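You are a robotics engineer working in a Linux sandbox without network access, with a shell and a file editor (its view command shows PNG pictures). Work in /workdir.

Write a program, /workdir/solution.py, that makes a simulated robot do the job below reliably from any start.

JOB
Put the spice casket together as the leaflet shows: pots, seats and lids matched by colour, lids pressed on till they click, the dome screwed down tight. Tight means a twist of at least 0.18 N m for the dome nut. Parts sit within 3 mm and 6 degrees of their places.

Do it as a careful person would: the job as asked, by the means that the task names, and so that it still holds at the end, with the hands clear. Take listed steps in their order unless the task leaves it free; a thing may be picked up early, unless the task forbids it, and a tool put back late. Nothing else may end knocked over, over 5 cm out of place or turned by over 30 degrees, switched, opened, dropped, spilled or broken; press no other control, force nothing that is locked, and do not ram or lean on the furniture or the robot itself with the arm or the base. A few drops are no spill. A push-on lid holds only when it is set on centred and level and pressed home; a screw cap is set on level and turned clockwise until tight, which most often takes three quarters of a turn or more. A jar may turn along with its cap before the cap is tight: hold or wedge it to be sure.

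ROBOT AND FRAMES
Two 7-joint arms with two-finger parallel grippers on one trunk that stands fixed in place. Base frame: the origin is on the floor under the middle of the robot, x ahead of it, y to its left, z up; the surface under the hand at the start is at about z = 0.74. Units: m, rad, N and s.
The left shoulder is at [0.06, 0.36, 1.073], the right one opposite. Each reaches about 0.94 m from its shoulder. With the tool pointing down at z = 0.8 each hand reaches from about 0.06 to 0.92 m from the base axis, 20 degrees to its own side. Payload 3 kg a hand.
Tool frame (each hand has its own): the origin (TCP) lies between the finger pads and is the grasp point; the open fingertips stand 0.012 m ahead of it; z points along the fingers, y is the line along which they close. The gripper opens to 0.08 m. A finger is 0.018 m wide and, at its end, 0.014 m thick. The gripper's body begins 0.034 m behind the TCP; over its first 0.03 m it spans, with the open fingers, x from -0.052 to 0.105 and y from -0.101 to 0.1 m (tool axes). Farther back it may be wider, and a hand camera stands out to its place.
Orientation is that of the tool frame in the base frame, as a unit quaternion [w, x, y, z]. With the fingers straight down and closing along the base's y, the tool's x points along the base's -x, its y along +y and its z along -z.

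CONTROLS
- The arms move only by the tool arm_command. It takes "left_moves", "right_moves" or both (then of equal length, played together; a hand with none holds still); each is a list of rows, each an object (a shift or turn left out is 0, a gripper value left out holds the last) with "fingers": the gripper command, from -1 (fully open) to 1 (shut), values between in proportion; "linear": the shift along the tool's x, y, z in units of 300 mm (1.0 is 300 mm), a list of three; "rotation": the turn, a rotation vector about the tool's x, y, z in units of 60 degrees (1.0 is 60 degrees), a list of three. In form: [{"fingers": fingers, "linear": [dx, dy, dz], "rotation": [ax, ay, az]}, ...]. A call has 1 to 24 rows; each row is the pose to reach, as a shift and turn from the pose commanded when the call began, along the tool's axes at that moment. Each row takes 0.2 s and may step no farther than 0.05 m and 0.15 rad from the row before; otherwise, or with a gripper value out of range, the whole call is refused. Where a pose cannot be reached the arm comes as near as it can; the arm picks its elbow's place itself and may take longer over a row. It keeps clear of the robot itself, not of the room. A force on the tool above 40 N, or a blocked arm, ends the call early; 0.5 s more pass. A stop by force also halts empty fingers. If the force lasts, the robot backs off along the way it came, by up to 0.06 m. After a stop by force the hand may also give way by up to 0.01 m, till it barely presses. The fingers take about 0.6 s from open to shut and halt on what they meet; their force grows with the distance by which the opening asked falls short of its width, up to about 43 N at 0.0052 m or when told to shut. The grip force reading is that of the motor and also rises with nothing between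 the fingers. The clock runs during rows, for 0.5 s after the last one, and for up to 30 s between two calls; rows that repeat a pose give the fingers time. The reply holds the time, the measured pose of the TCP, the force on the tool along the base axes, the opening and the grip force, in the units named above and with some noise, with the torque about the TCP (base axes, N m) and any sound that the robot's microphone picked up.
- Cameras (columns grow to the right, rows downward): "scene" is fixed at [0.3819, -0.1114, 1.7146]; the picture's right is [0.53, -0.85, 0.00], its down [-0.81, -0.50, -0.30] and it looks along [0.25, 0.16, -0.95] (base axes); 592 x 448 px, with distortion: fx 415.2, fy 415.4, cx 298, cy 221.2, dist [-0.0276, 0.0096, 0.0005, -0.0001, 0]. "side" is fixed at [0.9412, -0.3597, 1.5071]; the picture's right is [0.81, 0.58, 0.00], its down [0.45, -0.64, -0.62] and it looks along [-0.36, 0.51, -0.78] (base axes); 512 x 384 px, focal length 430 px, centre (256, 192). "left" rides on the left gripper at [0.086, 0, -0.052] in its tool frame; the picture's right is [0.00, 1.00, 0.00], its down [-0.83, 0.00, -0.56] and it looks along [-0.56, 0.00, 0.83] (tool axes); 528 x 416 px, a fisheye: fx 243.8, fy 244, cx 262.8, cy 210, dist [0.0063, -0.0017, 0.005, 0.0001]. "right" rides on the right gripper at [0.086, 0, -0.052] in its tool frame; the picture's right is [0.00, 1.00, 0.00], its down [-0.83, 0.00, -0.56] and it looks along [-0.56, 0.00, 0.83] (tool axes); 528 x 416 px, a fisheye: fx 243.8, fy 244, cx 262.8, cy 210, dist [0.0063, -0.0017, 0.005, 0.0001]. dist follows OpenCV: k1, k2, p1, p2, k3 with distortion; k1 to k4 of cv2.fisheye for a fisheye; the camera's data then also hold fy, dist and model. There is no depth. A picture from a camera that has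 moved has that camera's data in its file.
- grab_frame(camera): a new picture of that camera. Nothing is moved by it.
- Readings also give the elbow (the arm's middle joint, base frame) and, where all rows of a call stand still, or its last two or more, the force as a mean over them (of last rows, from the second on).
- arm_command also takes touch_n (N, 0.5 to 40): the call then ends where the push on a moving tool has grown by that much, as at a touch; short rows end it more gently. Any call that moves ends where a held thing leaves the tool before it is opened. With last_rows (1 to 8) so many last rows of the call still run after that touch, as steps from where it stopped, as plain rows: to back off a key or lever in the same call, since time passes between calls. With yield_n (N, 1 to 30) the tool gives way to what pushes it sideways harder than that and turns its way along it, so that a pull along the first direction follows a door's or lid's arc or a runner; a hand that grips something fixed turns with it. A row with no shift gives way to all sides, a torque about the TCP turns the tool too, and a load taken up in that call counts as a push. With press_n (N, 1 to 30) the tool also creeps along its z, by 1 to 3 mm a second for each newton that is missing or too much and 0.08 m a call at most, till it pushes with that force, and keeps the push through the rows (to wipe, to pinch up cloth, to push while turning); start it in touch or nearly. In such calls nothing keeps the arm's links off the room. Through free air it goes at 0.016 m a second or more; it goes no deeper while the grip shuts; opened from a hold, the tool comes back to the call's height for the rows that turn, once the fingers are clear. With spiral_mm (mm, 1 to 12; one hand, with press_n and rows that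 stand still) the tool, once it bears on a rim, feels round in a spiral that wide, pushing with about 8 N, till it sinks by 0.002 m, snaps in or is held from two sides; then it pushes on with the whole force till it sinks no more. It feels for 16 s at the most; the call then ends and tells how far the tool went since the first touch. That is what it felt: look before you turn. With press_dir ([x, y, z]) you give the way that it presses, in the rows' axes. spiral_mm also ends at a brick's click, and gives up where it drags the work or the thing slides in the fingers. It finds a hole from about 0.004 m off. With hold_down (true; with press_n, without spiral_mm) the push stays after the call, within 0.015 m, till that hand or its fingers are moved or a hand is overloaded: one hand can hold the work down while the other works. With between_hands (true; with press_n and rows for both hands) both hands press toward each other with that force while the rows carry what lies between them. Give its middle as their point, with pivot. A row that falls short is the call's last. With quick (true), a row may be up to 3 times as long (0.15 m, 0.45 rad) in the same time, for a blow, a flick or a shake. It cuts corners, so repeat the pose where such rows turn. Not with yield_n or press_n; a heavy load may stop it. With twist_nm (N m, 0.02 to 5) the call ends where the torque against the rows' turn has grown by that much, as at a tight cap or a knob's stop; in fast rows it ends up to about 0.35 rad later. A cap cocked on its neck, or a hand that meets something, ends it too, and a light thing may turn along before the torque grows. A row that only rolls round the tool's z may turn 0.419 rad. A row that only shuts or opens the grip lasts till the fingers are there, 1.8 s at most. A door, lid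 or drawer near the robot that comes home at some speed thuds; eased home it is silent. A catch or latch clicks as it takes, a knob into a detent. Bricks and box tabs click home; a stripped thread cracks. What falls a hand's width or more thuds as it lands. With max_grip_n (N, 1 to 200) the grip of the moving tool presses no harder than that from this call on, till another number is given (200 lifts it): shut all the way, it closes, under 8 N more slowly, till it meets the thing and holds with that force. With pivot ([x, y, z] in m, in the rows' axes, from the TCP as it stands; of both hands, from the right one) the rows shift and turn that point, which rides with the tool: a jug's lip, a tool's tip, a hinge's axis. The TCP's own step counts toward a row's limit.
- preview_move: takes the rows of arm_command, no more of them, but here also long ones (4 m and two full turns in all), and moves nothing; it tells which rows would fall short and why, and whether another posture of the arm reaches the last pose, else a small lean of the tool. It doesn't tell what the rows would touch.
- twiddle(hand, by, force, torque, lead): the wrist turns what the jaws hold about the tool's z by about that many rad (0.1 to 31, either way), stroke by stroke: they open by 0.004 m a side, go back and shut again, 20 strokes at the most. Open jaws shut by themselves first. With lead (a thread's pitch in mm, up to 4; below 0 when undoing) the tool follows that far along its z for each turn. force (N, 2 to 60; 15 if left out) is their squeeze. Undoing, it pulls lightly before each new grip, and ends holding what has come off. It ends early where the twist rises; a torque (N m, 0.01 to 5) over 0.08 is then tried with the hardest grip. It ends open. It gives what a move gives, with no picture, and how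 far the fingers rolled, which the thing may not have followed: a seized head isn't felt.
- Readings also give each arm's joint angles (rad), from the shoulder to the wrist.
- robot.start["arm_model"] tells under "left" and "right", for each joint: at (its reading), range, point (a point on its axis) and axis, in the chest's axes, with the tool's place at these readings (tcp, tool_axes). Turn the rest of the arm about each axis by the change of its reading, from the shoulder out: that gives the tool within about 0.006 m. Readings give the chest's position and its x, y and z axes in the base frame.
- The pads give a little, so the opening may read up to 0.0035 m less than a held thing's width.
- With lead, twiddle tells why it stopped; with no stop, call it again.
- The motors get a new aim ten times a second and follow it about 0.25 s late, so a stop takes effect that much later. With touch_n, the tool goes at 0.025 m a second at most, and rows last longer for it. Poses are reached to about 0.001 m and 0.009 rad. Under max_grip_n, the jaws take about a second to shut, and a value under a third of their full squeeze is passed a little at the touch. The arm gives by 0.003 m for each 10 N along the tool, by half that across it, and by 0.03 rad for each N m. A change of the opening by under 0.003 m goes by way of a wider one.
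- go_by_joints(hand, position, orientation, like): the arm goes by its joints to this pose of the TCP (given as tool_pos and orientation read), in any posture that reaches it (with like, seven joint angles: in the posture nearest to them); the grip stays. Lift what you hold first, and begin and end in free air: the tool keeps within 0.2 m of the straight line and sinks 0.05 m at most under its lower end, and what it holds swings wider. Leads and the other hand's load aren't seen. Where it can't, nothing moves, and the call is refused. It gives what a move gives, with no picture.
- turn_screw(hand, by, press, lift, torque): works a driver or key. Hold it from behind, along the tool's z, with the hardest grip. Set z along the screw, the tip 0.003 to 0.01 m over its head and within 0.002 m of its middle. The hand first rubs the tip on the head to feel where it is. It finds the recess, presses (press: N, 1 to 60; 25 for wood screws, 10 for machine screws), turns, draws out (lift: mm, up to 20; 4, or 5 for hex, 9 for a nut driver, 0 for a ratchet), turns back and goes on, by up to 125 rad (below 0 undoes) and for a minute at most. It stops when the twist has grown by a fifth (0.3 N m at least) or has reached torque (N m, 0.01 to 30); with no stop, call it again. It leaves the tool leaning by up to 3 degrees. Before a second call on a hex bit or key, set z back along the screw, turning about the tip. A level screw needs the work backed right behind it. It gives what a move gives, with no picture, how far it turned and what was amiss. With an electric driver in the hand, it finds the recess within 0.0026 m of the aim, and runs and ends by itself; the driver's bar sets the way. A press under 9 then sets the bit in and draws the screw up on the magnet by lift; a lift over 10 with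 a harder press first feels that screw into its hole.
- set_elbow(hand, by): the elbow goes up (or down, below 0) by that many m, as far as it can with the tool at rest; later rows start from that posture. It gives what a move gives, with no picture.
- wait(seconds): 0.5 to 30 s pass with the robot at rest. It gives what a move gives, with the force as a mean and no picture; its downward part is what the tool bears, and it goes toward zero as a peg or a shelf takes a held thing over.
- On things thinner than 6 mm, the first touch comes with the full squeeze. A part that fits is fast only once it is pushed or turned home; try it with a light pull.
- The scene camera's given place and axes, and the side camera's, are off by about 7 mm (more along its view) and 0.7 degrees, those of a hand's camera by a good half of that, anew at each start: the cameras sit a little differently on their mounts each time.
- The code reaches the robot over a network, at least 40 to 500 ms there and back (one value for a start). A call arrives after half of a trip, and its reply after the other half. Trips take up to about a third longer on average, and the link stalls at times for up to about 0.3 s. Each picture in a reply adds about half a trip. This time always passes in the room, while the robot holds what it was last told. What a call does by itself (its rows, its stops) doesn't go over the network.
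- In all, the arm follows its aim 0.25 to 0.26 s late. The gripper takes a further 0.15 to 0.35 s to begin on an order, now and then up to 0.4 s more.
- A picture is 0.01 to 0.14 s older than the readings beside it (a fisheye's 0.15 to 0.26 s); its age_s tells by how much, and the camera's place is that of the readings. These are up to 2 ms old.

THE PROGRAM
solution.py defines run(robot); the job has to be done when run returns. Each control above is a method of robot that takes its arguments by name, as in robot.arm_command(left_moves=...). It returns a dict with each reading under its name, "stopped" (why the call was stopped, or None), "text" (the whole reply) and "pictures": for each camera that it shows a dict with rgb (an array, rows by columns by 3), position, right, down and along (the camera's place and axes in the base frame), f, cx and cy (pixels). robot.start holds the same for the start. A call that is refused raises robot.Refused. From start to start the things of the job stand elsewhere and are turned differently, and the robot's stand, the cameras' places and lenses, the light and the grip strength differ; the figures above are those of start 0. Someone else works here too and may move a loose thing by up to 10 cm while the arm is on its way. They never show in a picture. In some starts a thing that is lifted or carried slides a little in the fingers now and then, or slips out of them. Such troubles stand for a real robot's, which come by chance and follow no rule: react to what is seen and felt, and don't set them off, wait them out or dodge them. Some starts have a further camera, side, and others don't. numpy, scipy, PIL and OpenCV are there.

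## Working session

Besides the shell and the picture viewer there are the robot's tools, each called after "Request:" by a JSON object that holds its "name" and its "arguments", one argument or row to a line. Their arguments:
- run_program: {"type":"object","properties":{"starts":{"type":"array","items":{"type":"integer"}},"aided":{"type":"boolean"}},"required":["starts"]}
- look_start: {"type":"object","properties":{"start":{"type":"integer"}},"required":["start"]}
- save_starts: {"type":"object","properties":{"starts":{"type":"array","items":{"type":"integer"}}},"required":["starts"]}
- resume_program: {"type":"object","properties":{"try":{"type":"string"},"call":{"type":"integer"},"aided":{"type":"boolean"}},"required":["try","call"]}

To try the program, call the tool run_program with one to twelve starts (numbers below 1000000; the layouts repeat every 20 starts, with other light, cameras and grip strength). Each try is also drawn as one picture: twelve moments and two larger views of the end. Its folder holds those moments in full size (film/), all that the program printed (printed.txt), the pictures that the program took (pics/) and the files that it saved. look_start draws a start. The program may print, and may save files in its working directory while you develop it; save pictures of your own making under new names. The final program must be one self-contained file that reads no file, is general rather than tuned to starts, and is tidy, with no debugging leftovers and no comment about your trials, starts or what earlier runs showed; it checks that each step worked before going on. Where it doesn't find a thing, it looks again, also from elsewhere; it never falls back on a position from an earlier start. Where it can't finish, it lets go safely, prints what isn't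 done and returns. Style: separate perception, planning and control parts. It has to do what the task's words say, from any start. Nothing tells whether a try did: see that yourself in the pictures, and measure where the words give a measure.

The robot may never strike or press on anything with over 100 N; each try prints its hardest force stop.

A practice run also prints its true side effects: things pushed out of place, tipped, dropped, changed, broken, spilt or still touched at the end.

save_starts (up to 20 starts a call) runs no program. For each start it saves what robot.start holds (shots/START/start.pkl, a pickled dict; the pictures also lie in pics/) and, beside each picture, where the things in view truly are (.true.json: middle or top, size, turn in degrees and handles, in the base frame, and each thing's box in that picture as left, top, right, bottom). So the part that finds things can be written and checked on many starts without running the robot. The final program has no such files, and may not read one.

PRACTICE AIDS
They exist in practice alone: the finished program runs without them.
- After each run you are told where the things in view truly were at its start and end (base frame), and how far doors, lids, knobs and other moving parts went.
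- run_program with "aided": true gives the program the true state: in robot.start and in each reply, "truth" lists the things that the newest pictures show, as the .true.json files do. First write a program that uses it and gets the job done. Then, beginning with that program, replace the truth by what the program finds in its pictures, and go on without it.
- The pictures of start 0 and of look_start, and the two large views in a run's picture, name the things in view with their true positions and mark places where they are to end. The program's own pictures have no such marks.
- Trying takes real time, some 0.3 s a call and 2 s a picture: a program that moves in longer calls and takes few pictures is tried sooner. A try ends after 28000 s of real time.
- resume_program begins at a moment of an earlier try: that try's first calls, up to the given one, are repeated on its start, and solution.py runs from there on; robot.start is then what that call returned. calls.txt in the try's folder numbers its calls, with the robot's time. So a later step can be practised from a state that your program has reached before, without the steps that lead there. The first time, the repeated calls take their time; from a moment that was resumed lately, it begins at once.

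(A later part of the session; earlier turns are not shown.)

Request:
{"name": "run_program", "arguments": {
  "starts": [99,103,109,110],
  "aided": true
}}

```text
start 99: the program ran to its end; ended at 410 s after 244 calls; force stops 0; side effects: none; picture: runs/024_start99/film.png
truly, at the start (base frame, m): casket dish middle [0.67, 0.155, 0.807], turned -90.0 degrees; red spice pot middle [0.75, 0.02, 0.771], turned -90.0 degrees; green spice pot middle [0.498, -0.132, 0.759], turned -20.0 degrees; blue spice pot middle [0.517, 0.037, 0.759], turned -142.0 degrees; white spice pot middle [0.769, -0.06, 0.771], turned 164.0 degrees; engraved dome middle [0.67, 0.342, 0.796], turned -90.0 degrees; red pot lid middle [0.573, -0.067, 0.763], turned -40.0 degrees; green pot lid middle [0.67, 0.02, 0.763], turned -90.0 degrees; blue pot lid middle [0.746, -0.18, 0.759], turned -20.0 degrees; white pot lid middle [0.686, -0.044, 0.763], turned 164.0 degrees; dome nut middle [0.588, -0.131, 0.767], turned 53.0 degrees; tumbler middle [0.575, -0.313, 0.769], turned -90.0 degrees; tumbler middle [0.575, -0.394, 0.769], turned -90.0 degrees; tumbler middle [0.656, -0.313, 0.769], turned -90.0 degrees; tumbler middle [0.656, -0.394, 0.769], turned -90.0 degrees; tumbler middle [0.575, -0.232, 0.769], turned -90.0 degrees
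truly, at the end (base frame, m): casket dish middle [0.631, 0.156, 0.807], turned -90.0 degrees; red spice pot middle [0.75, 0.02, 0.771], turned -90.0 degrees; green spice pot middle [0.498, -0.132, 0.759], turned -20.0 degrees; blue spice pot middle [0.517, 0.037, 0.759], turned -142.0 degrees; white spice pot middle [0.769, -0.06, 0.771], turned 164.0 degrees; engraved dome middle [0.67, 0.342, 0.796], turned -90.0 degrees; red pot lid middle [0.573, -0.067, 0.763], turned -40.0 degrees; green pot lid middle [0.67, 0.02, 0.763], turned -90.0 degrees; blue pot lid middle [0.746, -0.18, 0.759], turned -20.0 degrees; white pot lid middle [0.686, -0.044, 0.763], turned 164.0 degrees; dome nut middle [0.537, 0.181, 0.752], turned 130.0 degrees; blue work board middle [0.67, 0.13, 0.746], turned -90.0 degrees; brown carton left bottom flap middle [0.388, -0.54, 0.748], turned to 0.0 degrees (shut 90.0, open 0.0); brown carton left wall middle [0.465, -0.54, 0.748], turned to 2.0 degrees (shut 90.0, open 0.0); brown carton front bottom flap middle [0.384, -0.57, 0.742], turned to 0.0 degrees (shut 90.0, open 0.0); brown carton middle [0.465, -0.57, 0.742], turned -90.0 degrees
truly, parts that move: brown carton left bottom flap turns from 90 (shut) to 0 (open) degrees: 0 at the start, 0 to 0 on the way, 0 at the end; brown carton left wall turns from 90 (shut) to 0 (open) degrees: 2 at the start, 2 to 2 on the way, 2 at the end; brown carton front bottom flap turns from 90 (shut) to 0 (open) degrees: 0 at the start, 0 to 0 on the way, 0 at the end; brown carton left top flap turns from 90 (shut) to 0 (open) degrees: 0 at the start, 0 to 0 on the way, 0 at the end
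132 upright after 1 tries; true tilt 0
343 nut trouble the hand met something beside the nut
end; tries 14

start 103: the program ran to its end; ended at 1089 s after 488 calls; force stops 0; side effects: none; picture: runs/024_start103/film.png
truly, at the start (base frame, m): casket dish middle [0.62, 0.055, 0.807], turned -90.0 degrees; red spice pot middle [0.72, -0.083, 0.771], turned 13.0 degrees; green spice pot middle [0.474, -0.236, 0.759], turned 104.0 degrees; blue spice pot middle [0.461, -0.131, 0.759], turned -96.0 degrees; white spice pot middle [0.7, -0.156, 0.771], turned -90.0 degrees; engraved dome middle [0.62, 0.242, 0.796], turned -90.0 degrees; red pot lid middle [0.596, -0.216, 0.763], turned 89.0 degrees; green pot lid middle [0.62, -0.08, 0.763], turned -90.0 degrees; blue pot lid middle [0.677, -0.264, 0.763], turned -4.0 degrees; white pot lid middle [0.62, -0.156, 0.763], turned -90.0 degrees; dome nut middle [0.769, -0.215, 0.755], turned 85.0 degrees; tumbler middle [0.606, -0.413, 0.769], turned -90.0 degrees; tumbler middle [0.525, -0.413, 0.769], turned -90.0 degrees; tumbler middle [0.606, -0.332, 0.769], turned -90.0 degrees; tumbler middle [0.525, -0.332, 0.769], turned -90.0 degrees; tumbler middle [0.606, -0.494, 0.769], turned -90.0 degrees
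truly, at the end (base frame, m): casket dish middle [0.62, 0.055, 0.807], turned -90.0 degrees; red spice pot middle [0.72, -0.083, 0.771], turned 13.0 degrees; green spice pot middle [0.475, -0.233, 0.759], turned 111.0 degrees; blue spice pot middle [0.461, -0.131, 0.759], turned -96.0 degrees; white spice pot middle [0.7, -0.156, 0.771], turned -90.0 degrees; engraved dome middle [0.62, 0.242, 0.796], turned -90.0 degrees; red pot lid middle [0.596, -0.216, 0.763], turned 89.0 degrees; green pot lid middle [0.62, -0.08, 0.763], turned -90.0 degrees; blue pot lid middle [0.677, -0.264, 0.763], turned -4.0 degrees; white pot lid middle [0.62, -0.156, 0.763], turned -90.0 degrees; dome nut middle [0.47, -0.231, 0.756], turned 36.0 degrees; blue work board middle [0.62, 0.03, 0.746], turned -90.0 degrees; casket leaflet middle [0.885, 0.061, 0.873], turned -86.0 degrees; tumbler middle [0.525, -0.494, 0.769], turned -90.0 degrees; tumbler middle [0.525, -0.413, 0.769], turned -90.0 degrees; brown carton left wall middle [0.415, -0.64, 0.748], turned to 2.0 degrees (shut 90.0, open 0.0)
truly, parts that move: brown carton left wall turns from 90 (shut) to 0 (open) degrees: 2 at the start, 2 to 2 on the way, 2 at the end; brown carton left bottom flap turns from 90 (shut) to 0 (open) degrees: 0 at the start, 0 to 0 on the way, 0 at the end; brown carton left top flap turns from 90 (shut) to 0 (open) degrees: 0 at the start, 0 to 0 on the way, 0 at the end
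139 upright after 1 tries; true tilt 0
451 nut trouble not found: nut
nut no grasp
1074 nut trouble not found: nut
end; tries 1

start 109: the program ran to its end; ended at 1046 s after 506 calls; force stops 1, the hardest at 40 N; side effects: none; picture: runs/024_start109/film.png
truly, at the start (base frame, m): casket dish middle [0.617, 0.197, 0.807], turned -15.0 degrees; red spice pot middle [0.707, 0.063, 0.771], turned -90.0 degrees; green spice pot middle [0.573, -0.085, 0.771], turned -62.0 degrees; blue spice pot middle [0.547, 0.064, 0.771], turned -90.0 degrees; white spice pot middle [0.694, -0.068, 0.771], turned 85.0 degrees; engraved dome middle [0.629, 0.386, 0.796], turned -90.0 degrees; red pot lid middle [0.565, -0.014, 0.763], turned 3.0 degrees; green pot lid middle [0.627, 0.064, 0.763], turned -90.0 degrees; blue pot lid middle [0.74, -0.153, 0.751], turned -162.0 degrees; white pot lid middle [0.627, -0.012, 0.763], turned -90.0 degrees; dome nut middle [0.48, 0.043, 0.755], turned 173.0 degrees; tumbler middle [0.525, -0.263, 0.769], turned -90.0 degrees; tumbler middle [0.525, -0.182, 0.769], turned -90.0 degrees; tumbler middle [0.606, -0.263, 0.769], turned -90.0 degrees; tumbler middle [0.606, -0.182, 0.769], turned -90.0 degrees; tumbler middle [0.525, -0.344, 0.769], turned -90.0 degrees
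truly, at the end (base frame, m): casket dish middle [0.617, 0.197, 0.807], turned -15.0 degrees; red spice pot middle [0.707, 0.063, 0.771], turned -90.0 degrees; green spice pot middle [0.574, -0.086, 0.771], turned -62.0 degrees; blue spice pot middle [0.547, 0.064, 0.771], turned -90.0 degrees; white spice pot middle [0.694, -0.068, 0.771], turned 85.0 degrees; engraved dome middle [0.629, 0.386, 0.796], turned -90.0 degrees; red pot lid middle [0.565, -0.014, 0.763], turned 3.0 degrees; green pot lid middle [0.627, 0.064, 0.763], turned -90.0 degrees; blue pot lid middle [0.74, -0.153, 0.751], turned -162.0 degrees; white pot lid middle [0.627, -0.012, 0.763], turned -90.0 degrees; dome nut middle [0.571, -0.084, 0.77], turned 117.0 degrees; tumbler middle [0.606, -0.182, 0.769], turned -90.0 degrees; tumbler middle [0.525, -0.182, 0.769], turned -90.0 degrees; tumbler middle [0.606, -0.263, 0.769], turned -90.0 degrees; tumbler middle [0.525, -0.263, 0.769], turned -90.0 degrees; blue work board middle [0.628, 0.174, 0.746], turned -90.0 degrees
truly, parts that move: brown carton left wall turns from 90 (shut) to 0 (open) degrees: 2 at the start, 2 to 2 on the way, 2 at the end; brown carton left bottom flap turns from 90 (shut) to 0 (open) degrees: 0 at the start, 0 to 0 on the way, 0 at the end; brown carton front bottom flap turns from 90 (shut) to 0 (open) degrees: 0 at the start, 0 to 0 on the way, 0 at the end; brown carton left top flap turns from 90 (shut) to 0 (open) degrees: 0 at the start, 0 to 0 on the way, 0 at the end
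135 upright after 1 tries; true tilt 0
168 upright after 1 tries; true tilt 0
242 upright after 2 tries; true tilt 0
310 upright after 2 tries; true tilt 0
620 nut trouble not found: nut
699 nut trouble the left arm was stopped: stopped in row 16 (left hand): the force on the tool passed its 
1031 nut trouble not found: nut
end; tries 0

start 110: the program ran to its end; ended at 1285 s after 830 calls; force stops 0; side effects: none; picture: runs/024_start110/film.png
truly, at the start (base frame, m): casket dish middle [0.605, 0.157, 0.807], turned 0.0 degrees; red spice pot middle [0.818, 0.017, 0.771], turned -138.0 degrees; green spice pot middle [0.558, -0.185, 0.759], turned -85.0 degrees; blue spice pot middle [0.56, 0.007, 0.759], turned 20.0 degrees; white spice pot middle [0.8, -0.056, 0.771], turned -90.0 degrees; engraved dome middle [0.72, 0.342, 0.796], turned -90.0 degrees; red pot lid middle [0.64, -0.056, 0.763], turned -90.0 degrees; green pot lid middle [0.72, 0.056, 0.763], turned 176.0 degrees; blue pot lid middle [0.827, -0.185, 0.758], turned 121.0 degrees; white pot lid middle [0.72, -0.056, 0.763], turned -90.0 degrees; dome nut middle [0.573, -0.075, 0.755], turned -38.0 degrees; tumbler middle [0.625, -0.232, 0.769], turned -90.0 degrees; tumbler middle [0.625, -0.313, 0.769], turned -90.0 degrees; tumbler middle [0.625, -0.394, 0.769], turned -90.0 degrees; tumbler middle [0.706, -0.232, 0.769], turned -90.0 degrees; tumbler middle [0.706, -0.313, 0.769], turned -90.0 degrees
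truly, at the end (base frame, m): casket dish middle [0.605, 0.157, 0.807], turned 0.0 degrees; red spice pot middle [0.818, 0.017, 0.771], turned -138.0 degrees; green spice pot middle [0.543, -0.2, 0.759], turned -78.0 degrees; blue spice pot middle [0.56, 0.007, 0.759], turned 20.0 degrees; white spice pot middle [0.8, -0.056, 0.771], turned -90.0 degrees; engraved dome middle [0.72, 0.342, 0.796], turned -90.0 degrees; red pot lid middle [0.641, -0.056, 0.763], turned -90.0 degrees; green pot lid middle [0.72, 0.056, 0.763], turned 176.0 degrees; blue pot lid middle [0.827, -0.186, 0.758], turned 121.0 degrees; white pot lid middle [0.72, -0.056, 0.763], turned -90.0 degrees; dome nut middle [0.068, 0.151, 0.058], turned -167.0 degrees; blue work board middle [0.72, 0.13, 0.746], turned -90.0 degrees; casket leaflet middle [0.981, 0.14, 0.873], turned -88.0 degrees; brown carton left bottom flap middle [0.438, -0.54, 0.748], turned to 0.0 degrees (shut 90.0, open 0.0); brown carton front bottom flap middle [0.434, -0.57, 0.742], turned to 0.0 degrees (shut 90.0, open 0.0); brown carton left wall middle [0.515, -0.54, 0.748], turned to 2.0 degrees (shut 90.0, open 0.0)
truly, parts that move: brown carton left bottom flap turns from 90 (shut) to 0 (open) degrees: 0 at the start, 0 to 0 on the way, 0 at the end; brown carton front bottom flap turns from 90 (shut) to 0 (open) degrees: 0 at the start, 0 to 0 on the way, 0 at the end; brown carton left wall turns from 90 (shut) to 0 (open) degrees: 2 at the start, 2 to 2 on the way, 2 at the end; brown carton left top flap turns from 90 (shut) to 0 (open) degrees: 0 at the start, 0 to 0 on the way, 0 at the end; brown carton back bottom flap turns from 90 (shut) to 0 (open) degrees: 0 at the start, 0 to 0 on the way, 0 at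 the end; brown carton front top flap turns from 90 (shut) to 0 (open) degrees: 0 at the start, 0 to 0 on the way, 0 at the end
120 upright after 1 tries; true tilt 0
166 upright after 2 tries; true tilt 9
249 nut trouble the hand met something beside the nut
368 upright after 8 tries; true tilt 0
499 nut trouble the left arm was stopped: stopped in row 20 (left hand): the held thing left the tool; the
543 nut trouble the hand met something beside the nut
628 upright after 9 tries; true tilt 0
775 upright after 5 tries; true tilt 0
777 nut trouble the right arm was stopped: stopped in row 8 (right hand): the held thing left the tool; th
800 upright after 1 tries; true tilt 0
903 upright after 3 tries; true tilt 0
948 upright after 1 tries; true tilt 0
978 upright after 1 tries; true tilt 0
1272 nut trouble not found: nut
(job.recover)
                                                                              ~~~~~~~~~~~^^^^^^^^^^^^^
  File "solution.py", line 2014, in attempt
    step()
    ~~~~^^
  File "solution.py", line 1977, in recover
    self.scene.observe([self.arm.look()])
                        ~~~~~~~~~~~~~^^
  File "solution.py", line 1532, in look
    picture = self.robot.grab_frame(camera=self.side)["pictures"][self.side]
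              ~~~~~~~~~~~~~~~~~~~~~^^^^^^^^^^^^^^^^^^
  File "solution.py", line 2063, in call
    if _CLOCK[0] > _MAXCLOCK or len(_VIEWS) > _MAXPICS: raise KeyboardInterrupt
                                                        ^^^^^^^^^^^^^^^^^^^^^^^
KeyboardInterrupt
```

```bash
cd /workdir && ls && wc -l src/*.py && grep -E "TRACK|SEE nut|TAKE|PRINT|DROP" runs/024_start99/log.txt | cut -c1-220 | tail -n 120
```

```text
data
dev
mk.sh
mont.py
pics
pr.sh
runs
sheet.py
shots
solution.py
src
src_bak_ctx
start0
tab.py
v
   275 src/a_head.py
   338 src/b_see.py
   191 src/b_sef.py
   194 src/b_seg.py
   417 src/c_plan.py
   614 src/d_act.py
  2029 total
  84.2 SEE nut [ 588.3 -130.8  766.8] tilt 0.0 sup 0.88 | err [ 0.3  0.2 -0.2] true tilt 0 (#72)
  84.2 TAKE nut right cost 4.4 direct False pitch 0.12 z [ 0.9 -0.7 -9.9] cpu 51
 125.5 SEE nut [ 588.9 -131.2  766.8] tilt 0.0 sup 0.83 | err [ 0.9 -0.2 -0.2] true tilt 0 (#80)
 137.7 DROP
 141.7 SEE nut [692.3 -90.6 763.1] tilt 138.0 sup 0.79 | err [ 4.3 -0.6 -1.9] true tilt 138 (#90)
 141.7 TAKE nut right cost 4.0 direct False pitch 3.14 z [  0.   0. -10.] cpu 57
 156.6 SEE nut [688.  -90.6 763.1] tilt 138.0 sup 0.58 | err [-0.  -0.6 -1.9] true tilt 138 (#98)
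 161.1 TRACK [0. 0. 0.] nut [688.  -90.6 763.1] tilt 138.0 sup 0.58 | err [-0.  -0.6 -1.9] true tilt 138 (#100)
 183.3 SEE nut [464.8 193.4 751.1] tilt 138.0 sup 0.84 | err [ 0.8  1.4 -1.9] true tilt 138 (#115)
 183.3 TAKE nut right cost 12.2 direct False pitch -2.20 z [-2.   0.6 -9.8] cpu 62
 194.9 SEE nut [477.7 189.4 754.8] tilt 0.0 sup 0.58 | err [-5.3  0.4  1.8] true tilt 138 (#123)
 194.9 TAKE nut right cost 4.0 direct False pitch -0.00 z [  0.   0. -10.] cpu 67
 211.2 SEE nut [513.6 185.1 753.2] tilt 90.0 sup 0.74 | err [4.6 0.1 0.2] true tilt 138 (#131)
 216.8 TRACK [ 1.7 -0.3  0. ] nut [523.  183.8 753.2] tilt 90.0 sup 0.67 | err [ 5.  -0.2  0.2] true tilt 138 (#133)
 216.8 TAKE nut right cost 10.7 direct False pitch -1.70 z [ 1.4  0.3 -9.9] cpu 71
 229.3 SEE nut [534.4 180.8 754.8] tilt 0.0 sup 0.64 | err [-2.6 -0.2  2.8] true tilt 137 (#141)
 229.3 TAKE nut right cost 4.3 direct False pitch -0.00 z [ -0.  -0. -10.] cpu 78
 246.8 SEE nut [533.8 180.9 756.5] tilt 48.0 sup 0.76 | err [-3.2 -0.1  4.5] true tilt 137 (#149)
 246.8 TAKE nut right cost 6.9 direct False pitch -0.55 z [ 2.1  2.2 -9.5] cpu 82
 260.9 SEE nut [538.4 181.9 751.1] tilt 138.0 sup 0.83 | err [ 1.4  0.9 -0.9] true tilt 137 (#157)
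 265.3 TRACK [0. 0. 0.] nut [538.4 181.9 751.1] tilt 138.0 sup 0.83 | err [ 1.4  0.9 -0.9] true tilt 137 (#159)
 265.3 TAKE nut right cost 13.2 direct False pitch -2.30 z [-1.1 -0.5 -9.9] cpu 85
 277.4 SEE nut [538.3 180.3 756.5] tilt 48.0 sup 0.58 | err [ 1.3 -0.7  4.5] true tilt 137 (#167)
 277.4 TAKE nut right cost 5.5 direct False pitch 0.70 z [-1.2  1.5 -9.8] cpu 89
 293.0 SEE nut [534.1 183.8 751.5] tilt 138.0 sup 0.81 | err [-2.9  2.8 -0.5] true tilt 137 (#175)
 297.3 TRACK [0. 0. 0.] nut [534.1 183.8 751.5] tilt 138.0 sup 0.81 | err [-2.9  2.8 -0.5] true tilt 137 (#177)
 297.3 TAKE nut left cost 4.2 direct False pitch -2.66 z [  0.   0. -10.] cpu 94
 316.2 SEE nut [538.6 180.3 751.1] tilt 138.0 sup 0.75 | err [ 1.6 -0.7 -0.9] true tilt 137 (#187)
 320.5 TRACK [0. 0. 0.] nut [538.6 180.3 751.1] tilt 138.0 sup 0.75 | err [ 1.6 -0.7 -0.9] true tilt 137 (#189)
 320.5 TAKE nut left cost 4.6 direct False pitch 2.43 z [  0.   0. -10.] cpu 98
 333.0 SEE nut [538.2 181.1 751.1] tilt 138.0 sup 0.77 | err [ 1.2  0.1 -0.9] true tilt 137 (#197)
 337.8 TRACK [0. 0. 0.] nut [538.2 181.1 751.1] tilt 138.0 sup 0.77 | err [ 1.2  0.1 -0.9] true tilt 137 (#199)
 342.9 PRINT the hand met something beside the nut
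 346.8 TAKE nut left cost 4.6 direct False pitch 2.45 z [  0.   0. -10.] cpu 104
 359.7 SEE nut [538.4 183.4 751.1] tilt 138.0 sup 0.76 | err [ 1.4  2.4 -0.9] true tilt 137 (#214)
 364.3 TRACK [0. 0. 0.] nut [538.4 183.4 751.1] tilt 138.0 sup 0.76 | err [ 1.4  2.4 -0.9] true tilt 137 (#216)
 364.3 TAKE nut left cost 4.6 direct False pitch 2.44 z [  0.   0. -10.] cpu 109
 377.2 SEE nut [538.4 180.9 751.5] tilt 138.0 sup 0.78 | err [ 1.4 -0.1 -0.5] true tilt 137 (#224)
 381.2 TRACK [0. 0. 0.] nut [538.4 180.9 751.5] tilt 138.0 sup 0.78 | err [ 1.4 -0.1 -0.5] true tilt 137 (#226)
 381.2 TAKE nut left cost 4.6 direct False pitch 2.46 z [  0.   0. -10.] cpu 113
 393.9 SEE nut [538.4 183.7 751.1] tilt 138.0 sup 0.77 | err [ 1.4  2.7 -0.9] true tilt 137 (#234)
 397.7 TRACK [0. 0. 0.] nut [538.4 183.7 751.1] tilt 138.0 sup 0.77 | err [ 1.4  2.7 -0.9] true tilt 137 (#236)
 397.7 TAKE nut left cost 4.6 direct False pitch 2.44 z [  0.   0. -10.] cpu 117
 410.0 SEE nut [533.8 182.2 756.5] tilt 48.0 sup 0.71 | err [-3.2  1.2  4.5] true tilt 137 (#244)
```

```bash
cd /workdir && cat src/d_act.py
```

```text
# ======================================================================================
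# Control
# ======================================================================================

PATIENCE = 14       # tries in a row that may bring no progress
FREE_AIR = TABLE + 0.17
EASY_POSTURE = [0, 0, 0, 2.2, 0, 1, 0]


class Trouble(Exception):
    """A step did not go as planned."""


class OutOfReach(Trouble):
    """The arm cannot take the planned pose; nothing has moved."""


class Stuck(Trouble):
    """No next step was found."""


class Arm:
    """Moves one arm and reads its senses. All moves start from the measured pose."""

    def __init__(self, robot, readings, side):
        self.robot, self.readings, self.side = robot, readings, side
        self.reach = Reach(side, robot.start)
        self.calibration = None
        self.heard = ""

    def read(self, name):
        return np.array(self.readings[f"{self.side}_{name}"], float)

    @property
    def clock(self):
        return self.readings["clock"]

    @property
    def rise(self):
        return self.calibration.rise if self.calibration else 0.0

    @property
    def pose(self):
        axes = Rotation.from_quat(np.roll(self.read("orientation"), -1)).as_matrix()
        return Pose(self.read("tool_pos") - UP * self.rise, axes)

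    def _rows(self, poses, opening=None):
        place, axes = self.pose
        fingers = {} if opening is None else {"fingers": 1 - 2 * opening / FULL_OPENING}
        shifts = (np.array([pose.place for pose in poses]) - place) @ axes / 0.3
        turns = unwound(axes.T @ np.array([pose.axes for pose in poses])) / np.radians(60)
        return {f"{self.side}_moves": [{"linear": shift, "rotation": rotation, **fingers}
                                       for shift, rotation in zip(shifts.tolist(), turns.tolist())]}

    def _note(self, reply):
        self.readings.update(reply)
        self.heard += reply["text"].partition("heard")[2]
        return reply["stopped"]

    def send(self, poses, opening=None, **options):
        """Run up to 24 rows; gives the reason if they were stopped."""
        return self._note(self.robot.arm_command(**self._rows(poses, opening), **options))

    def can_follow(self, poses):
        chosen = np.unique(np.linspace(0, len(poses) - 1, 24).round().astype(int))
        return "fall short" not in self.robot.preview_move(**self._rows([poses[i] for i in chosen]))["text"]

    def follow(self, poses, opening=None):
        for first in range(0, len(poses), 24):
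            part = poses[first:first + 24]
            stopped = self.send(part, opening)
            if stopped:
                raise Trouble(f"the {self.side} arm was stopped: {stopped}")
            if np.linalg.norm(self.pose.place - part[-1].place) > 0.008:
                if np.linalg.norm(self.read("force")) < 5:
                    self.reach.refused.append(poses[-1])
                raise Trouble(f"the {self.side} arm fell short")

    def settle(self, goal, point=(0, 0, 0)):
        """Go straight to the goal and correct until this point of the tool is where it belongs."""
        for tolerance in np.arange(0.0007, 0.0016, 0.00015):
            self.follow(line(self.pose, goal, step=0.02) + [goal])
            miss = self.pose.shifted(point).place - goal.shifted(point).place
            if np.hypot(*miss[:2]) < tolerance and abs(miss[2]) < 0.002 and turning(self.pose, goal) < 0.012:
                break

    def feel(self, shift, force, step=0.003):
        """Shift the tool slowly; tells whether it met something that pushed back with this force."""
        pose = self.pose
        step = max(step, np.linalg.norm(shift) / 23.5)
        return bool(self.send(line(pose, Pose(pose.place + shift, pose.axes), step=step), touch_n=force))

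    def seek(self, force):
        """Press down and feel round in a small spiral until the held part sinks in."""
        pose = self.pose
        self.send([pose] * 2, press_n=force, press_dir=(-UP @ pose.axes).tolist(), spiral_mm=4)

    def lift(self, height):
        self.follow(line(self.pose, self.pose.raised(height), step=0.02))

    def ease_off(self):
        """Take the arm's spring out of a downward push."""
        push = self.read("force")[2]
        if push > 2:
            self.send([self.pose.raised(0.0004 * (push - 1))])

    def open(self, opening):
        self.send([self.pose] * 2, opening)

    def shut(self):
        self.send([self.pose] * 2, 0.0, max_grip_n=200)

    def look(self, after=0.5):
        self._note(self.robot.wait(seconds=after))
        picture = self.robot.grab_frame(camera=self.side)["pictures"][self.side]
        view = View(picture, self.pose.raised(self.rise), float(self.read("width")), self.clock)
        return view.develop(self.calibration) if self.calibration else view

    @property
    def swivel(self):
        """How far the elbow has wandered round; far round, it leaves the shoulder's joints little room."""
        return abs(self.read("joint angles")[2])

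    def unwind(self, goal):
        """Go to a pose in free air by the joints, into an easy posture; tells whether that was possible."""
        orientation = np.roll(Rotation.from_matrix(goal.axes).as_quat(), 1)
        try:
            return not self._note(self.robot.go_by_joints(hand=self.side, position=goal.raised(self.rise).place.tolist(),
                                                          orientation=orientation.tolist(), like=EASY_POSTURE))
        except self.robot.Refused:
            return False

    def spare_roll(self, way):
        """How far the last joint lets the tool turn about its z: clockwise from above for way 1, else back."""
        low, high = self.reach.roll_range
        roll = self.read("joint angles")[6]
        return (high - roll if way * self.reach.sign > 0 else roll - low) - 0.3

    def roll(self, angle, step, pivot=None, **options):
        """Turn about the tool's z, by 24 steps at most; gives the reason if the turn was stopped."""
        pose = self.pose
        count = int(np.clip(np.ceil(abs(angle) / step), 1, 24))
        angles = np.sign(angle) * np.minimum(step * np.arange(1, count + 1), abs(angle))
        pivot = pose.place if pivot is None else pivot
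        return self.send([pose.turned(turn(a * pose.axes[:, 2]), pivot) for a in angles], **options)

    def twiddle(self, angle, lead):
        """Turn a nut along its thread, stroke by stroke; gives the angle turned and the reason for a stop."""
        reply = self.robot.twiddle(hand=self.side, by=angle, force=20, torque=0.08, lead=np.sign(angle) * lead)
        return reply["fingers rolled"], self._note(reply)


class Assembler:
    """Does the job step by step, checks each step and tries again where one went wrong."""

    def __init__(self, robot):
        readings = dict(robot.start)
        self.arms = {side: Arm(robot, readings, side) for side in ("left", "right")}
        self.arm = None         # the arm at work; the other one is parked
        self.grip = None        # the part that it holds
        self.taken_at = None    # the pose in which it took that part
        self.dish_spot = None   # where the dish is to stand
        self.clicked = set()    # the lids that were heard to click
        self.scene = self.planner = None
        self.refusal = robot.Refused

    # ------------------------------------------------------------ getting about

    def go(self, goal, opening=None, then=()):
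        """Travel to the goal, if the arm can also do the poses that are to follow it."""
        arm = self.arm
        if self.planner:
            way = self.planner.way(arm.side, arm.pose, goal, max(opening or 0, arm.read("width")), self.grip)
        else:
            way = line(arm.pose, goal, arm.reach.twist(arm.pose, goal))
        if not arm.can_follow(way + list(then)):
            arm.reach.refused += [goal, *then]
            raise OutOfReach(f"the {arm.side} arm cannot get there")
        arm.follow(way, opening)

    def visit(self, goal, opening=FULL_OPENING):
        """Take the empty hand to the goal; tells whether it is within reach."""
        try:
            self.go(goal, opening)
        except OutOfReach:
            return False
        return True

    def park(self):
        arm = self.arm
        if arm:
            poses = [sided_pose(arm.side, *PARK, yaw) for yaw in (0, 1.5, -1.5)]
            if any(map(self.visit, poses)):
                if arm.swivel > 0.4:
                    arm.unwind(arm.pose)
            elif arm.pose.place[2] < FREE_AIR or not arm.unwind(poses[0]):
                raise Trouble(f"the {arm.side} arm finds no way back")
            self.arm = None

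    def use(self, side):
        if self.arm is not self.arms[side]:
            self.park()
            self.arm = self.arms[side]

    # ------------------------------------------------------------ looking

    def views_from(self, poses):
        return (self.arm.look() for pose in poses if self.visit(pose))

    def survey(self):
        """Find the board, calibrate both hand cameras and find everything on the table."""
        self.use("right")
        self.use("left")
        board, overviews = None, []
        for view in self.views_from(sided_pose("left", *row) for row in OVERVIEWS):
            overviews.append(view.develop(Calibration(np.zeros(6), 0.0, board_colour([view]))))
            board = find_board(overviews)
            if board:
                break
        else:
            raise Trouble("the work board is not to be seen")
        views = []
        for side, earlier in (("left", overviews), ("right", [])):
            self.use(side)
            own = earlier + list(self.views_from(survey_poses(side, self.arm.reach, board)))
            self.arm.calibration = calibrate(own)
            views += [view.develop(self.arm.calibration) for view in own]
        self.scene = Scene(find_board(views) or board)
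        self.scene.observe(views)
        self.scene.clutter = find_clutter(views, self.scene.others(None), self.scene.board)
        self.planner = Planner(self.scene, {side: arm.reach for side, arm in self.arms.items()})

    def round_about(self, target, distance, count):
        """Poses from which the arm at work sees a point from so many more sides."""
        seen_from = [self.arm.pose]
        while len(seen_from) <= count:
            pose = self.planner.viewpoint(self.arm.side, target, distance, seen_from).pose
            if not pose:
                return
            seen_from.append(pose)
            yield pose

    def round_dish(self):
        dish = self.scene.loose.get("dish")
        return self.round_about(dish.point(UP * 0.04), 0.2, 3) if dish else ()

    def search_rounds(self, views):
        """Groups of poses for a search: round the dish, high up, at any stray brass in the views, along the board."""
        scene, arm = self.scene, self.arm
        yield self.round_dish()
        yield chain(*(self.round_about(target, 0.35, 1) for target in wide_targets(arm.side, scene.board)))
        for spot in stray_brass(views, scene.others(None), scene.board, 3) if views else ():
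            yield self.round_about(spot + UP * 0.02, 0.2, 2)
        poses = survey_poses(arm.side, arm.reach, scene.board)
        yield from (poses[:4], poses[4:])

    def look_for(self, names):
        """Look round, with one hand and then the other, until the places of these things are known."""
        def lost():
            return [name for name in self.scene.missing() if name in names]

        first = self.arm.side if self.arm else "left"
        for side in sorted(self.arms, key=lambda side: side != first):
            if lost():
                self.use(side)
                views = []
                for poses in self.search_rounds(views):
                    new = list(self.views_from(poses))
                    views += new
                    if new:
                        self.scene.observe(views)
                    if not lost():
                        return
        if lost():
            raise Stuck("not found: " + ", ".join(lost()))

    def look_while_holding(self, closely=None):
        """Check the grip and the table in one picture."""
        view = self.arm.look()
        self.check_hold()
        self.grip = self.scene.regard_grip(view, self.grip)
        self.scene.observe([view], closely)
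        return view

    # ------------------------------------------------------------ taking and putting down

    def holds(self, grip):
        return -grip.give < self.arm.read("width") - grip.span < 0.003

    def check_hold(self):
        if not self.holds(self.grip):
            raise Trouble(f"the {self.grip.name} has slipped from the fingers")

    def inspect(self, choice):
        """Go to hover over a part and measure it from close by; gives its velocity and the time of the sighting."""
        name, scene, arm, hover = choice.grip.name, self.scene, self.arm, hover_of(choice.pose)
        thing = scene.loose[name]
        standing = thing.tilt < 0.03 and not scene.over_dish(thing) and thing.kind != "nut"
        aside = None if standing else self.planner.viewpoint(arm.side, thing.middle, 0.17, [hover]).pose
        views = list(self.views_from([aside] if aside else []))
        self.go(hover, choice.grip.span + LEEWAY, then=[choice.pose])
        views.append(arm.look())
        scene.observe(views, closely=name)
        if name not in scene.loose or scene.loose[name].tilt < 1.2:
            return np.zeros(3), arm.clock
        later = arm.look(after=1.5)
        return scene.track(name, views[-1], later), later.time

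    def take(self, choice):
        """Look at the part from close by and take it; tells whether it still lay as expected."""
        name, scene, planned = choice.grip.name, self.scene, choice.grip
        expected = scene.loose[name]
        self.use(choice.side)
        arm = self.arm
        velocity, seen_at = self.inspect(choice)
        thing = scene.loose.get(name)
        if not thing or not alike(thing, expected, 0.04 if velocity.any() else 0.006):
            return False

        def ahead(seconds):
            return thing.at(thing.foot + velocity * (arm.clock + seconds - seen_at))

        def goal(seconds):
            return moved_with(choice.pose, expected, ahead(seconds))

        if velocity.any():
            if not self.planner.has_room(goal(6), planned):
                return False
            self.go(hover_of(goal(6)))
        arm.settle(goal(4.5).shifted([0, 0, -0.028]))
        if arm.feel(goal(2.5).place - arm.pose.place, 5, step=0.005):
            raise Trouble(f"the hand met something beside the {name}")
        seen = ahead(0.7)
        arm.shut()
        if not self.holds(planned):
            raise Trouble(f"the fingers did not close on the {name}")
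        seen = arm.pose.grip_on(seen)
        foot = planned.foot + (seen.foot - planned.foot) * [1, 0, 1]      # the fingers have centred it
        self.grip = planned.at(foot, seen.axes if name == "dish" else planned.axes)
        scene.held, self.taken_at = arm.pose.carrying(self.grip), arm.pose
        del scene.loose[name]
        return True

    def let_go(self):
        """Open the fingers and rise from the part; gives the part as it was left."""
        self.arm.ease_off()
        thing = self.arm.pose.carrying(self.grip)
        self.grip = self.scene.held = None
        self.arm.open(thing.span + LEEWAY)
        self.arm.lift(0.03)
        return thing

    def put_down(self, goal):
        """Lower the held part onto the board or the table, let go and see how it has come to rest."""
        arm, planned = self.arm, goal.carrying(self.grip)
        self.go(goal.raised(0.025), then=[goal])
        self.look_while_holding()
        goal = moved_with(goal, goal.carrying(self.grip), planned)
        arm.settle(goal.raised(0.012))
        touched = arm.feel(-UP * 0.026, 4)
        self.check_hold()
        if not touched:
            arm.lift(0.02)
            raise Trouble(f"the {planned.name} did not come to stand")
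        left = self.let_go()
        if left.tilt < 0.2:
            self.scene.loose[left.name] = left
        arm.lift(HOVER - 0.03)
        self.scene.observe([arm.look()], closely=left.name)

    def set_aside(self):
        """Put the held part down where it is best dealt with next, or else back where it was."""
        self.pull_free()
        if self.grip.kind == "dish":
            goal = poses_holding(self.grip, self.dish_spot, [0.0]).each()[0]
        else:
            goal = self.planner.resting_place(self.arm.side, self.grip, self.arm.pose).pose
        self.put_down(goal if goal and np.isfinite(self.arm.reach.strain(goal)) else self.taken_at)

    # ------------------------------------------------------------ putting a part in

    def line_up(self):
        """Bring the held part over the casket and look at both; gives the pose that puts it in, and its place."""
        name, scene, arm, view = self.grip.name, self.scene, self.arm, None
        for _ in range(8):
            if "dish" not in scene.loose or self.planner.dish_spot() is not scene.loose["dish"]:
                raise Trouble("the dish is no longer where it was")
            choice = self.planner.placings(self.grip, near=arm.pose)[arm.side]
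            if not choice.pose or view and scene.held.support < 0.6 * FOUND:
                raise Trouble(f"the {name} cannot be put in with this grip")
            lookout = lookout_of(choice.pose, self.grip.kind, scene.loose["dish"])
            if view and near(lookout, arm.pose):
                home = scene.home_of(name)
                pot = f"{self.grip.colour} pot"
                shift = scene.regard_fitted(pot, [view]).foot - scene.home_of(pot).foot if home.kind == "lid" else 0
                return Pose(choice.pose.place + shift, choice.pose.axes), home.at(home.foot + shift)
            try:
                self.go(lookout, then=[choice.pose.raised(0.1), choice.pose])
                view = self.look_while_holding(closely="dish")
            except OutOfReach:
                continue
        raise Trouble(f"no way was found to put the {name} in")

    def height_over(self, home):
        self.check_hold()
        return (self.arm.pose.carrying(self.grip).foot - home.foot)[2]

    def lower_in(self, goal, home):
        """Lower the held part until it bears; tells whether it went in rather than onto an edge."""
        arm, handling = self.arm, HANDLING[self.grip.kind]
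        drop = handling.entry - handling.bearing
        highest = handling.bearing + min(drop / 2, 0.004)
        self.go(goal.raised(handling.entry + 0.02))
        arm.settle(goal.raised(handling.entry + 0.004), self.grip.foot)
        arm.feel(-UP * (drop + 0.012), 4)
        if self.height_over(home) > highest - 0.001:
            arm.feel(-UP * (drop + 0.006), 7)
        if self.height_over(home) > highest - 0.001:
            arm.seek(8)
            arm.ease_off()
        return handling.bearing - 0.004 < self.height_over(home) < highest

    def press_home(self):
        """Press the lid until it clicks."""
        for force in (0, 12, 16, 20):
            if force and self.grip.name not in self.clicked:
                self.arm.feel(-UP * 0.014, force, step=0.0015)
            if "snap" in self.arm.heard:
                self.clicked.add(self.grip.name)
        return self.grip.name in self.clicked

    def regrip_nut(self, axis):
        """Open the fingers, wind the wrist back and stand the hand squarely over the nut again."""
        arm, level = self.arm, self.arm.pose.place[2]
        arm.open(self.grip.span + LEEWAY)
        if arm.spare_roll(1) < 1.5:
            arm.roll(-2, 0.38)
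        arm.settle(Pose(np.r_[axis[:2], level], swing(arm.pose.axes[:, 2], -UP) @ arm.pose.axes))
        arm.shut()
        self.grip = self.grip.at(self.grip.foot * [0, 0, 1], np.diag([1.0, -1.0, -1.0]))

    def run_nut(self, way):
        """Turn the nut down (way 1) until the twist rises, or up (way -1) until it is off; then hold it again."""
        turned = 0
        while turned < 1.5 * THREAD_ANGLE:
            angle, stopped = self.arm.twiddle(31 * way, THREAD_PITCH * 1000)
            turned += max(abs(angle), 3)
            if stopped:
                break
        self.regrip_nut(self.arm.pose.place)
        self.check_hold()

    def screw_tight(self, home):
        """Start the nut, run it down the thread, and tighten it while pressing the casket to the table."""
        arm = self.arm
        axis = arm.pose.carrying(self.grip).foot
        arm.roll(np.clip(arm.spare_roll(1), 0.1, 2.4), 0.12, axis, twist_nm=0.14, press_n=4)
        self.check_hold()
        arm.ease_off()
        self.regrip_nut(arm.pose.carrying(self.grip).foot)
        self.run_nut(1)
        if self.height_over(home) > 0.004:
            self.run_nut(-1)
            return False
        for twist in (0.30, 0.28, 0.26, 0.24, 0.22):
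            stopped = arm.roll(0.9, 0.04, twist_nm=twist, press_n=10)
            if stopped and "asked" in stopped:
                return True
            arm.ease_off()
            self.regrip_nut(arm.pose.place)
        return False

    def fasten(self, home):
        """Make a part that sits in its place fast, if it is one that clicks or screws on."""
        if self.grip.kind == "lid":
            return self.press_home()
        return self.grip.kind != "nut" or self.screw_tight(home)

    def confirm(self, name, placing):
        """See that the part just let go, and the others of its step, sit in their places."""
        scene, kind = self.scene, Thing(name).kind
        scene.fitted.append(name)
        doubtful = [part for part in scene.fitted if Thing(part).kind == kind]
        self.visit(lookout_of(placing, "pot", scene.loose["dish"]).raised(0.04 * (kind in ("dome", "nut"))), None)
        for view in chain([self.arm.look()], self.views_from(self.round_dish())):
            scene.observe([view], closely="dish")
            doubtful = [part for part in doubtful if "dish" not in scene.loose or not scene.in_place(part, [view])]
            if not doubtful:
                return print(f"{name}: in place")
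        scene.fitted = [part for part in scene.fitted if part not in doubtful]
        raise Trouble("not in its place: " + ", ".join(doubtful))

    def put_in(self):
        """Put the held part into its place in the casket, unless it sits there already, and make it fast."""
        name, arm, scene = self.grip.name, self.arm, self.scene
        arm.heard = ""
        done = scene.at_home(scene.held) and self.fasten(scene.home_of(name))
        for _ in range(4):
            if not done:
                self.pull_free()
                goal, home = self.line_up()
                arm.heard = ""
                done = (self.lower_in(goal, home) or "snap" in arm.heard) and self.fasten(home)
        if not done:
            raise Trouble(f"the {name} does not go in")
        placing = arm.pose
        self.let_go()
        self.confirm(name, placing)

    def pull_free(self):
        """Lift the held part off the casket with a light pull; a part that holds fast is let go."""
        if self.scene.over_dish(self.arm.pose.carrying(self.grip)):
            if self.arm.feel(UP * (HANDLING[self.grip.kind].entry + 0.01), 7):
                self.check_hold()
                raise Trouble(f"the {self.let_go().name} does not come free")

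    # ------------------------------------------------------------ the whole job

    def advance(self):
        """Deal with one part: first with any that lies in the dish, then with the dish, then with one that is due."""
        scene, planner = self.scene, self.planner
        self.look_for(["dish", *scene.due()])
        if self.arm and self.arm.swivel > 1.9:
            self.park()
        self.dish_spot = planner.dish_spot()
        fallen = [name for name, thing in scene.loose.items() if scene.over_dish(thing)]
        spot = None if fallen or self.dish_spot is scene.loose["dish"] else self.dish_spot
        names = fallen or (["dish"] if spot else scene.due())
        choice = cheapest(planner.grasp(scene.loose[name], self.arm and self.arm.side, spot) for name in names)
        if not choice.pose:
            self.make_room(names)
        elif choice.cost > DEAD_END and not fallen:
            raise Stuck(f"no way into the casket for the {choice.grip.name}")
        elif self.take(choice):
            self.put_in() if choice.direct or scene.at_home(scene.held) else self.set_aside()

    def make_room(self, names):
        """No grasp was found for these things: see whether they really lie so, then take a neighbour away."""
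        scene = self.scene
        before = [scene.loose.pop(name) for name in names]
        self.look_for(names)
        if "dish" in scene.loose and all(alike(thing, scene.loose[thing.name]) for thing in before):
            choice = self.planner.clearing(names, self.arm and self.arm.side)
            if not choice.pose:
                raise Stuck("out of reach: " + ", ".join(names))
            if choice.grip.name in scene.fitted:
                scene.unfit(choice.grip.name)
            if self.take(choice):
                self.set_aside()

    def recover(self):
        """Get the hand empty and clear after a step that went wrong."""
        if self.grip and self.holds(self.grip):
            self.set_aside()
        elif self.arm:
            self.grip = self.scene.held = None
            if self.arm.pose.place[2] < FREE_AIR:
                self.arm.open(min(self.arm.read("width") + LEEWAY, FULL_OPENING))
                self.arm.lift(0.05)
            self.scene.observe([self.arm.look()])

    def assemble(self):
        """Go on until all parts are in, or until too many tries in a row have brought no progress."""
        troubled, progress, patience = False, 0, PATIENCE
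        while self.scene.due() and patience > 0:
            try:
                if troubled:
                    self.recover()
                    troubled = False
                self.advance()
            except OutOfReach:
                troubled = bool(self.grip)
                patience += 0.5
            except Stuck as trouble:
                print(f"stuck: {trouble}")
                patience -= PATIENCE / 2.5
                for arm in self.arms.values():
                    arm.reach.refused.clear()
            except (Trouble, self.refusal) as trouble:
                print(f"trouble: {trouble}")
                troubled = True
            patience -= 1
            if len(self.scene.fitted) > progress:
                progress, patience = len(self.scene.fitted), PATIENCE

    def empty_hand(self):
        """Put down what is still held: on a free spot if that works, else on whatever lies below."""
        if self.grip and self.holds(self.grip):
            self.attempt(self.set_aside)
        if self.grip and self.holds(self.grip):
            any(self.arm.feel(-UP * 0.06, 4) for _ in range(5))
            self.let_go()
        self.grip = None

    def attempt(self, step):
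        try:
            step()
        except (Trouble, self.refusal) as trouble:
            print(f"trouble: {trouble}")

    def run(self):
        self.attempt(self.survey)
        if self.planner:
            self.assemble()
        self.attempt(self.empty_hand)
        self.attempt(self.park)
        undone = [name for step in STEPS for name in step if not self.scene or name not in self.scene.fitted]
        print("not done: " + ", ".join(undone) if undone else "the casket is assembled")


def run(robot):
    Assembler(robot).run()
```

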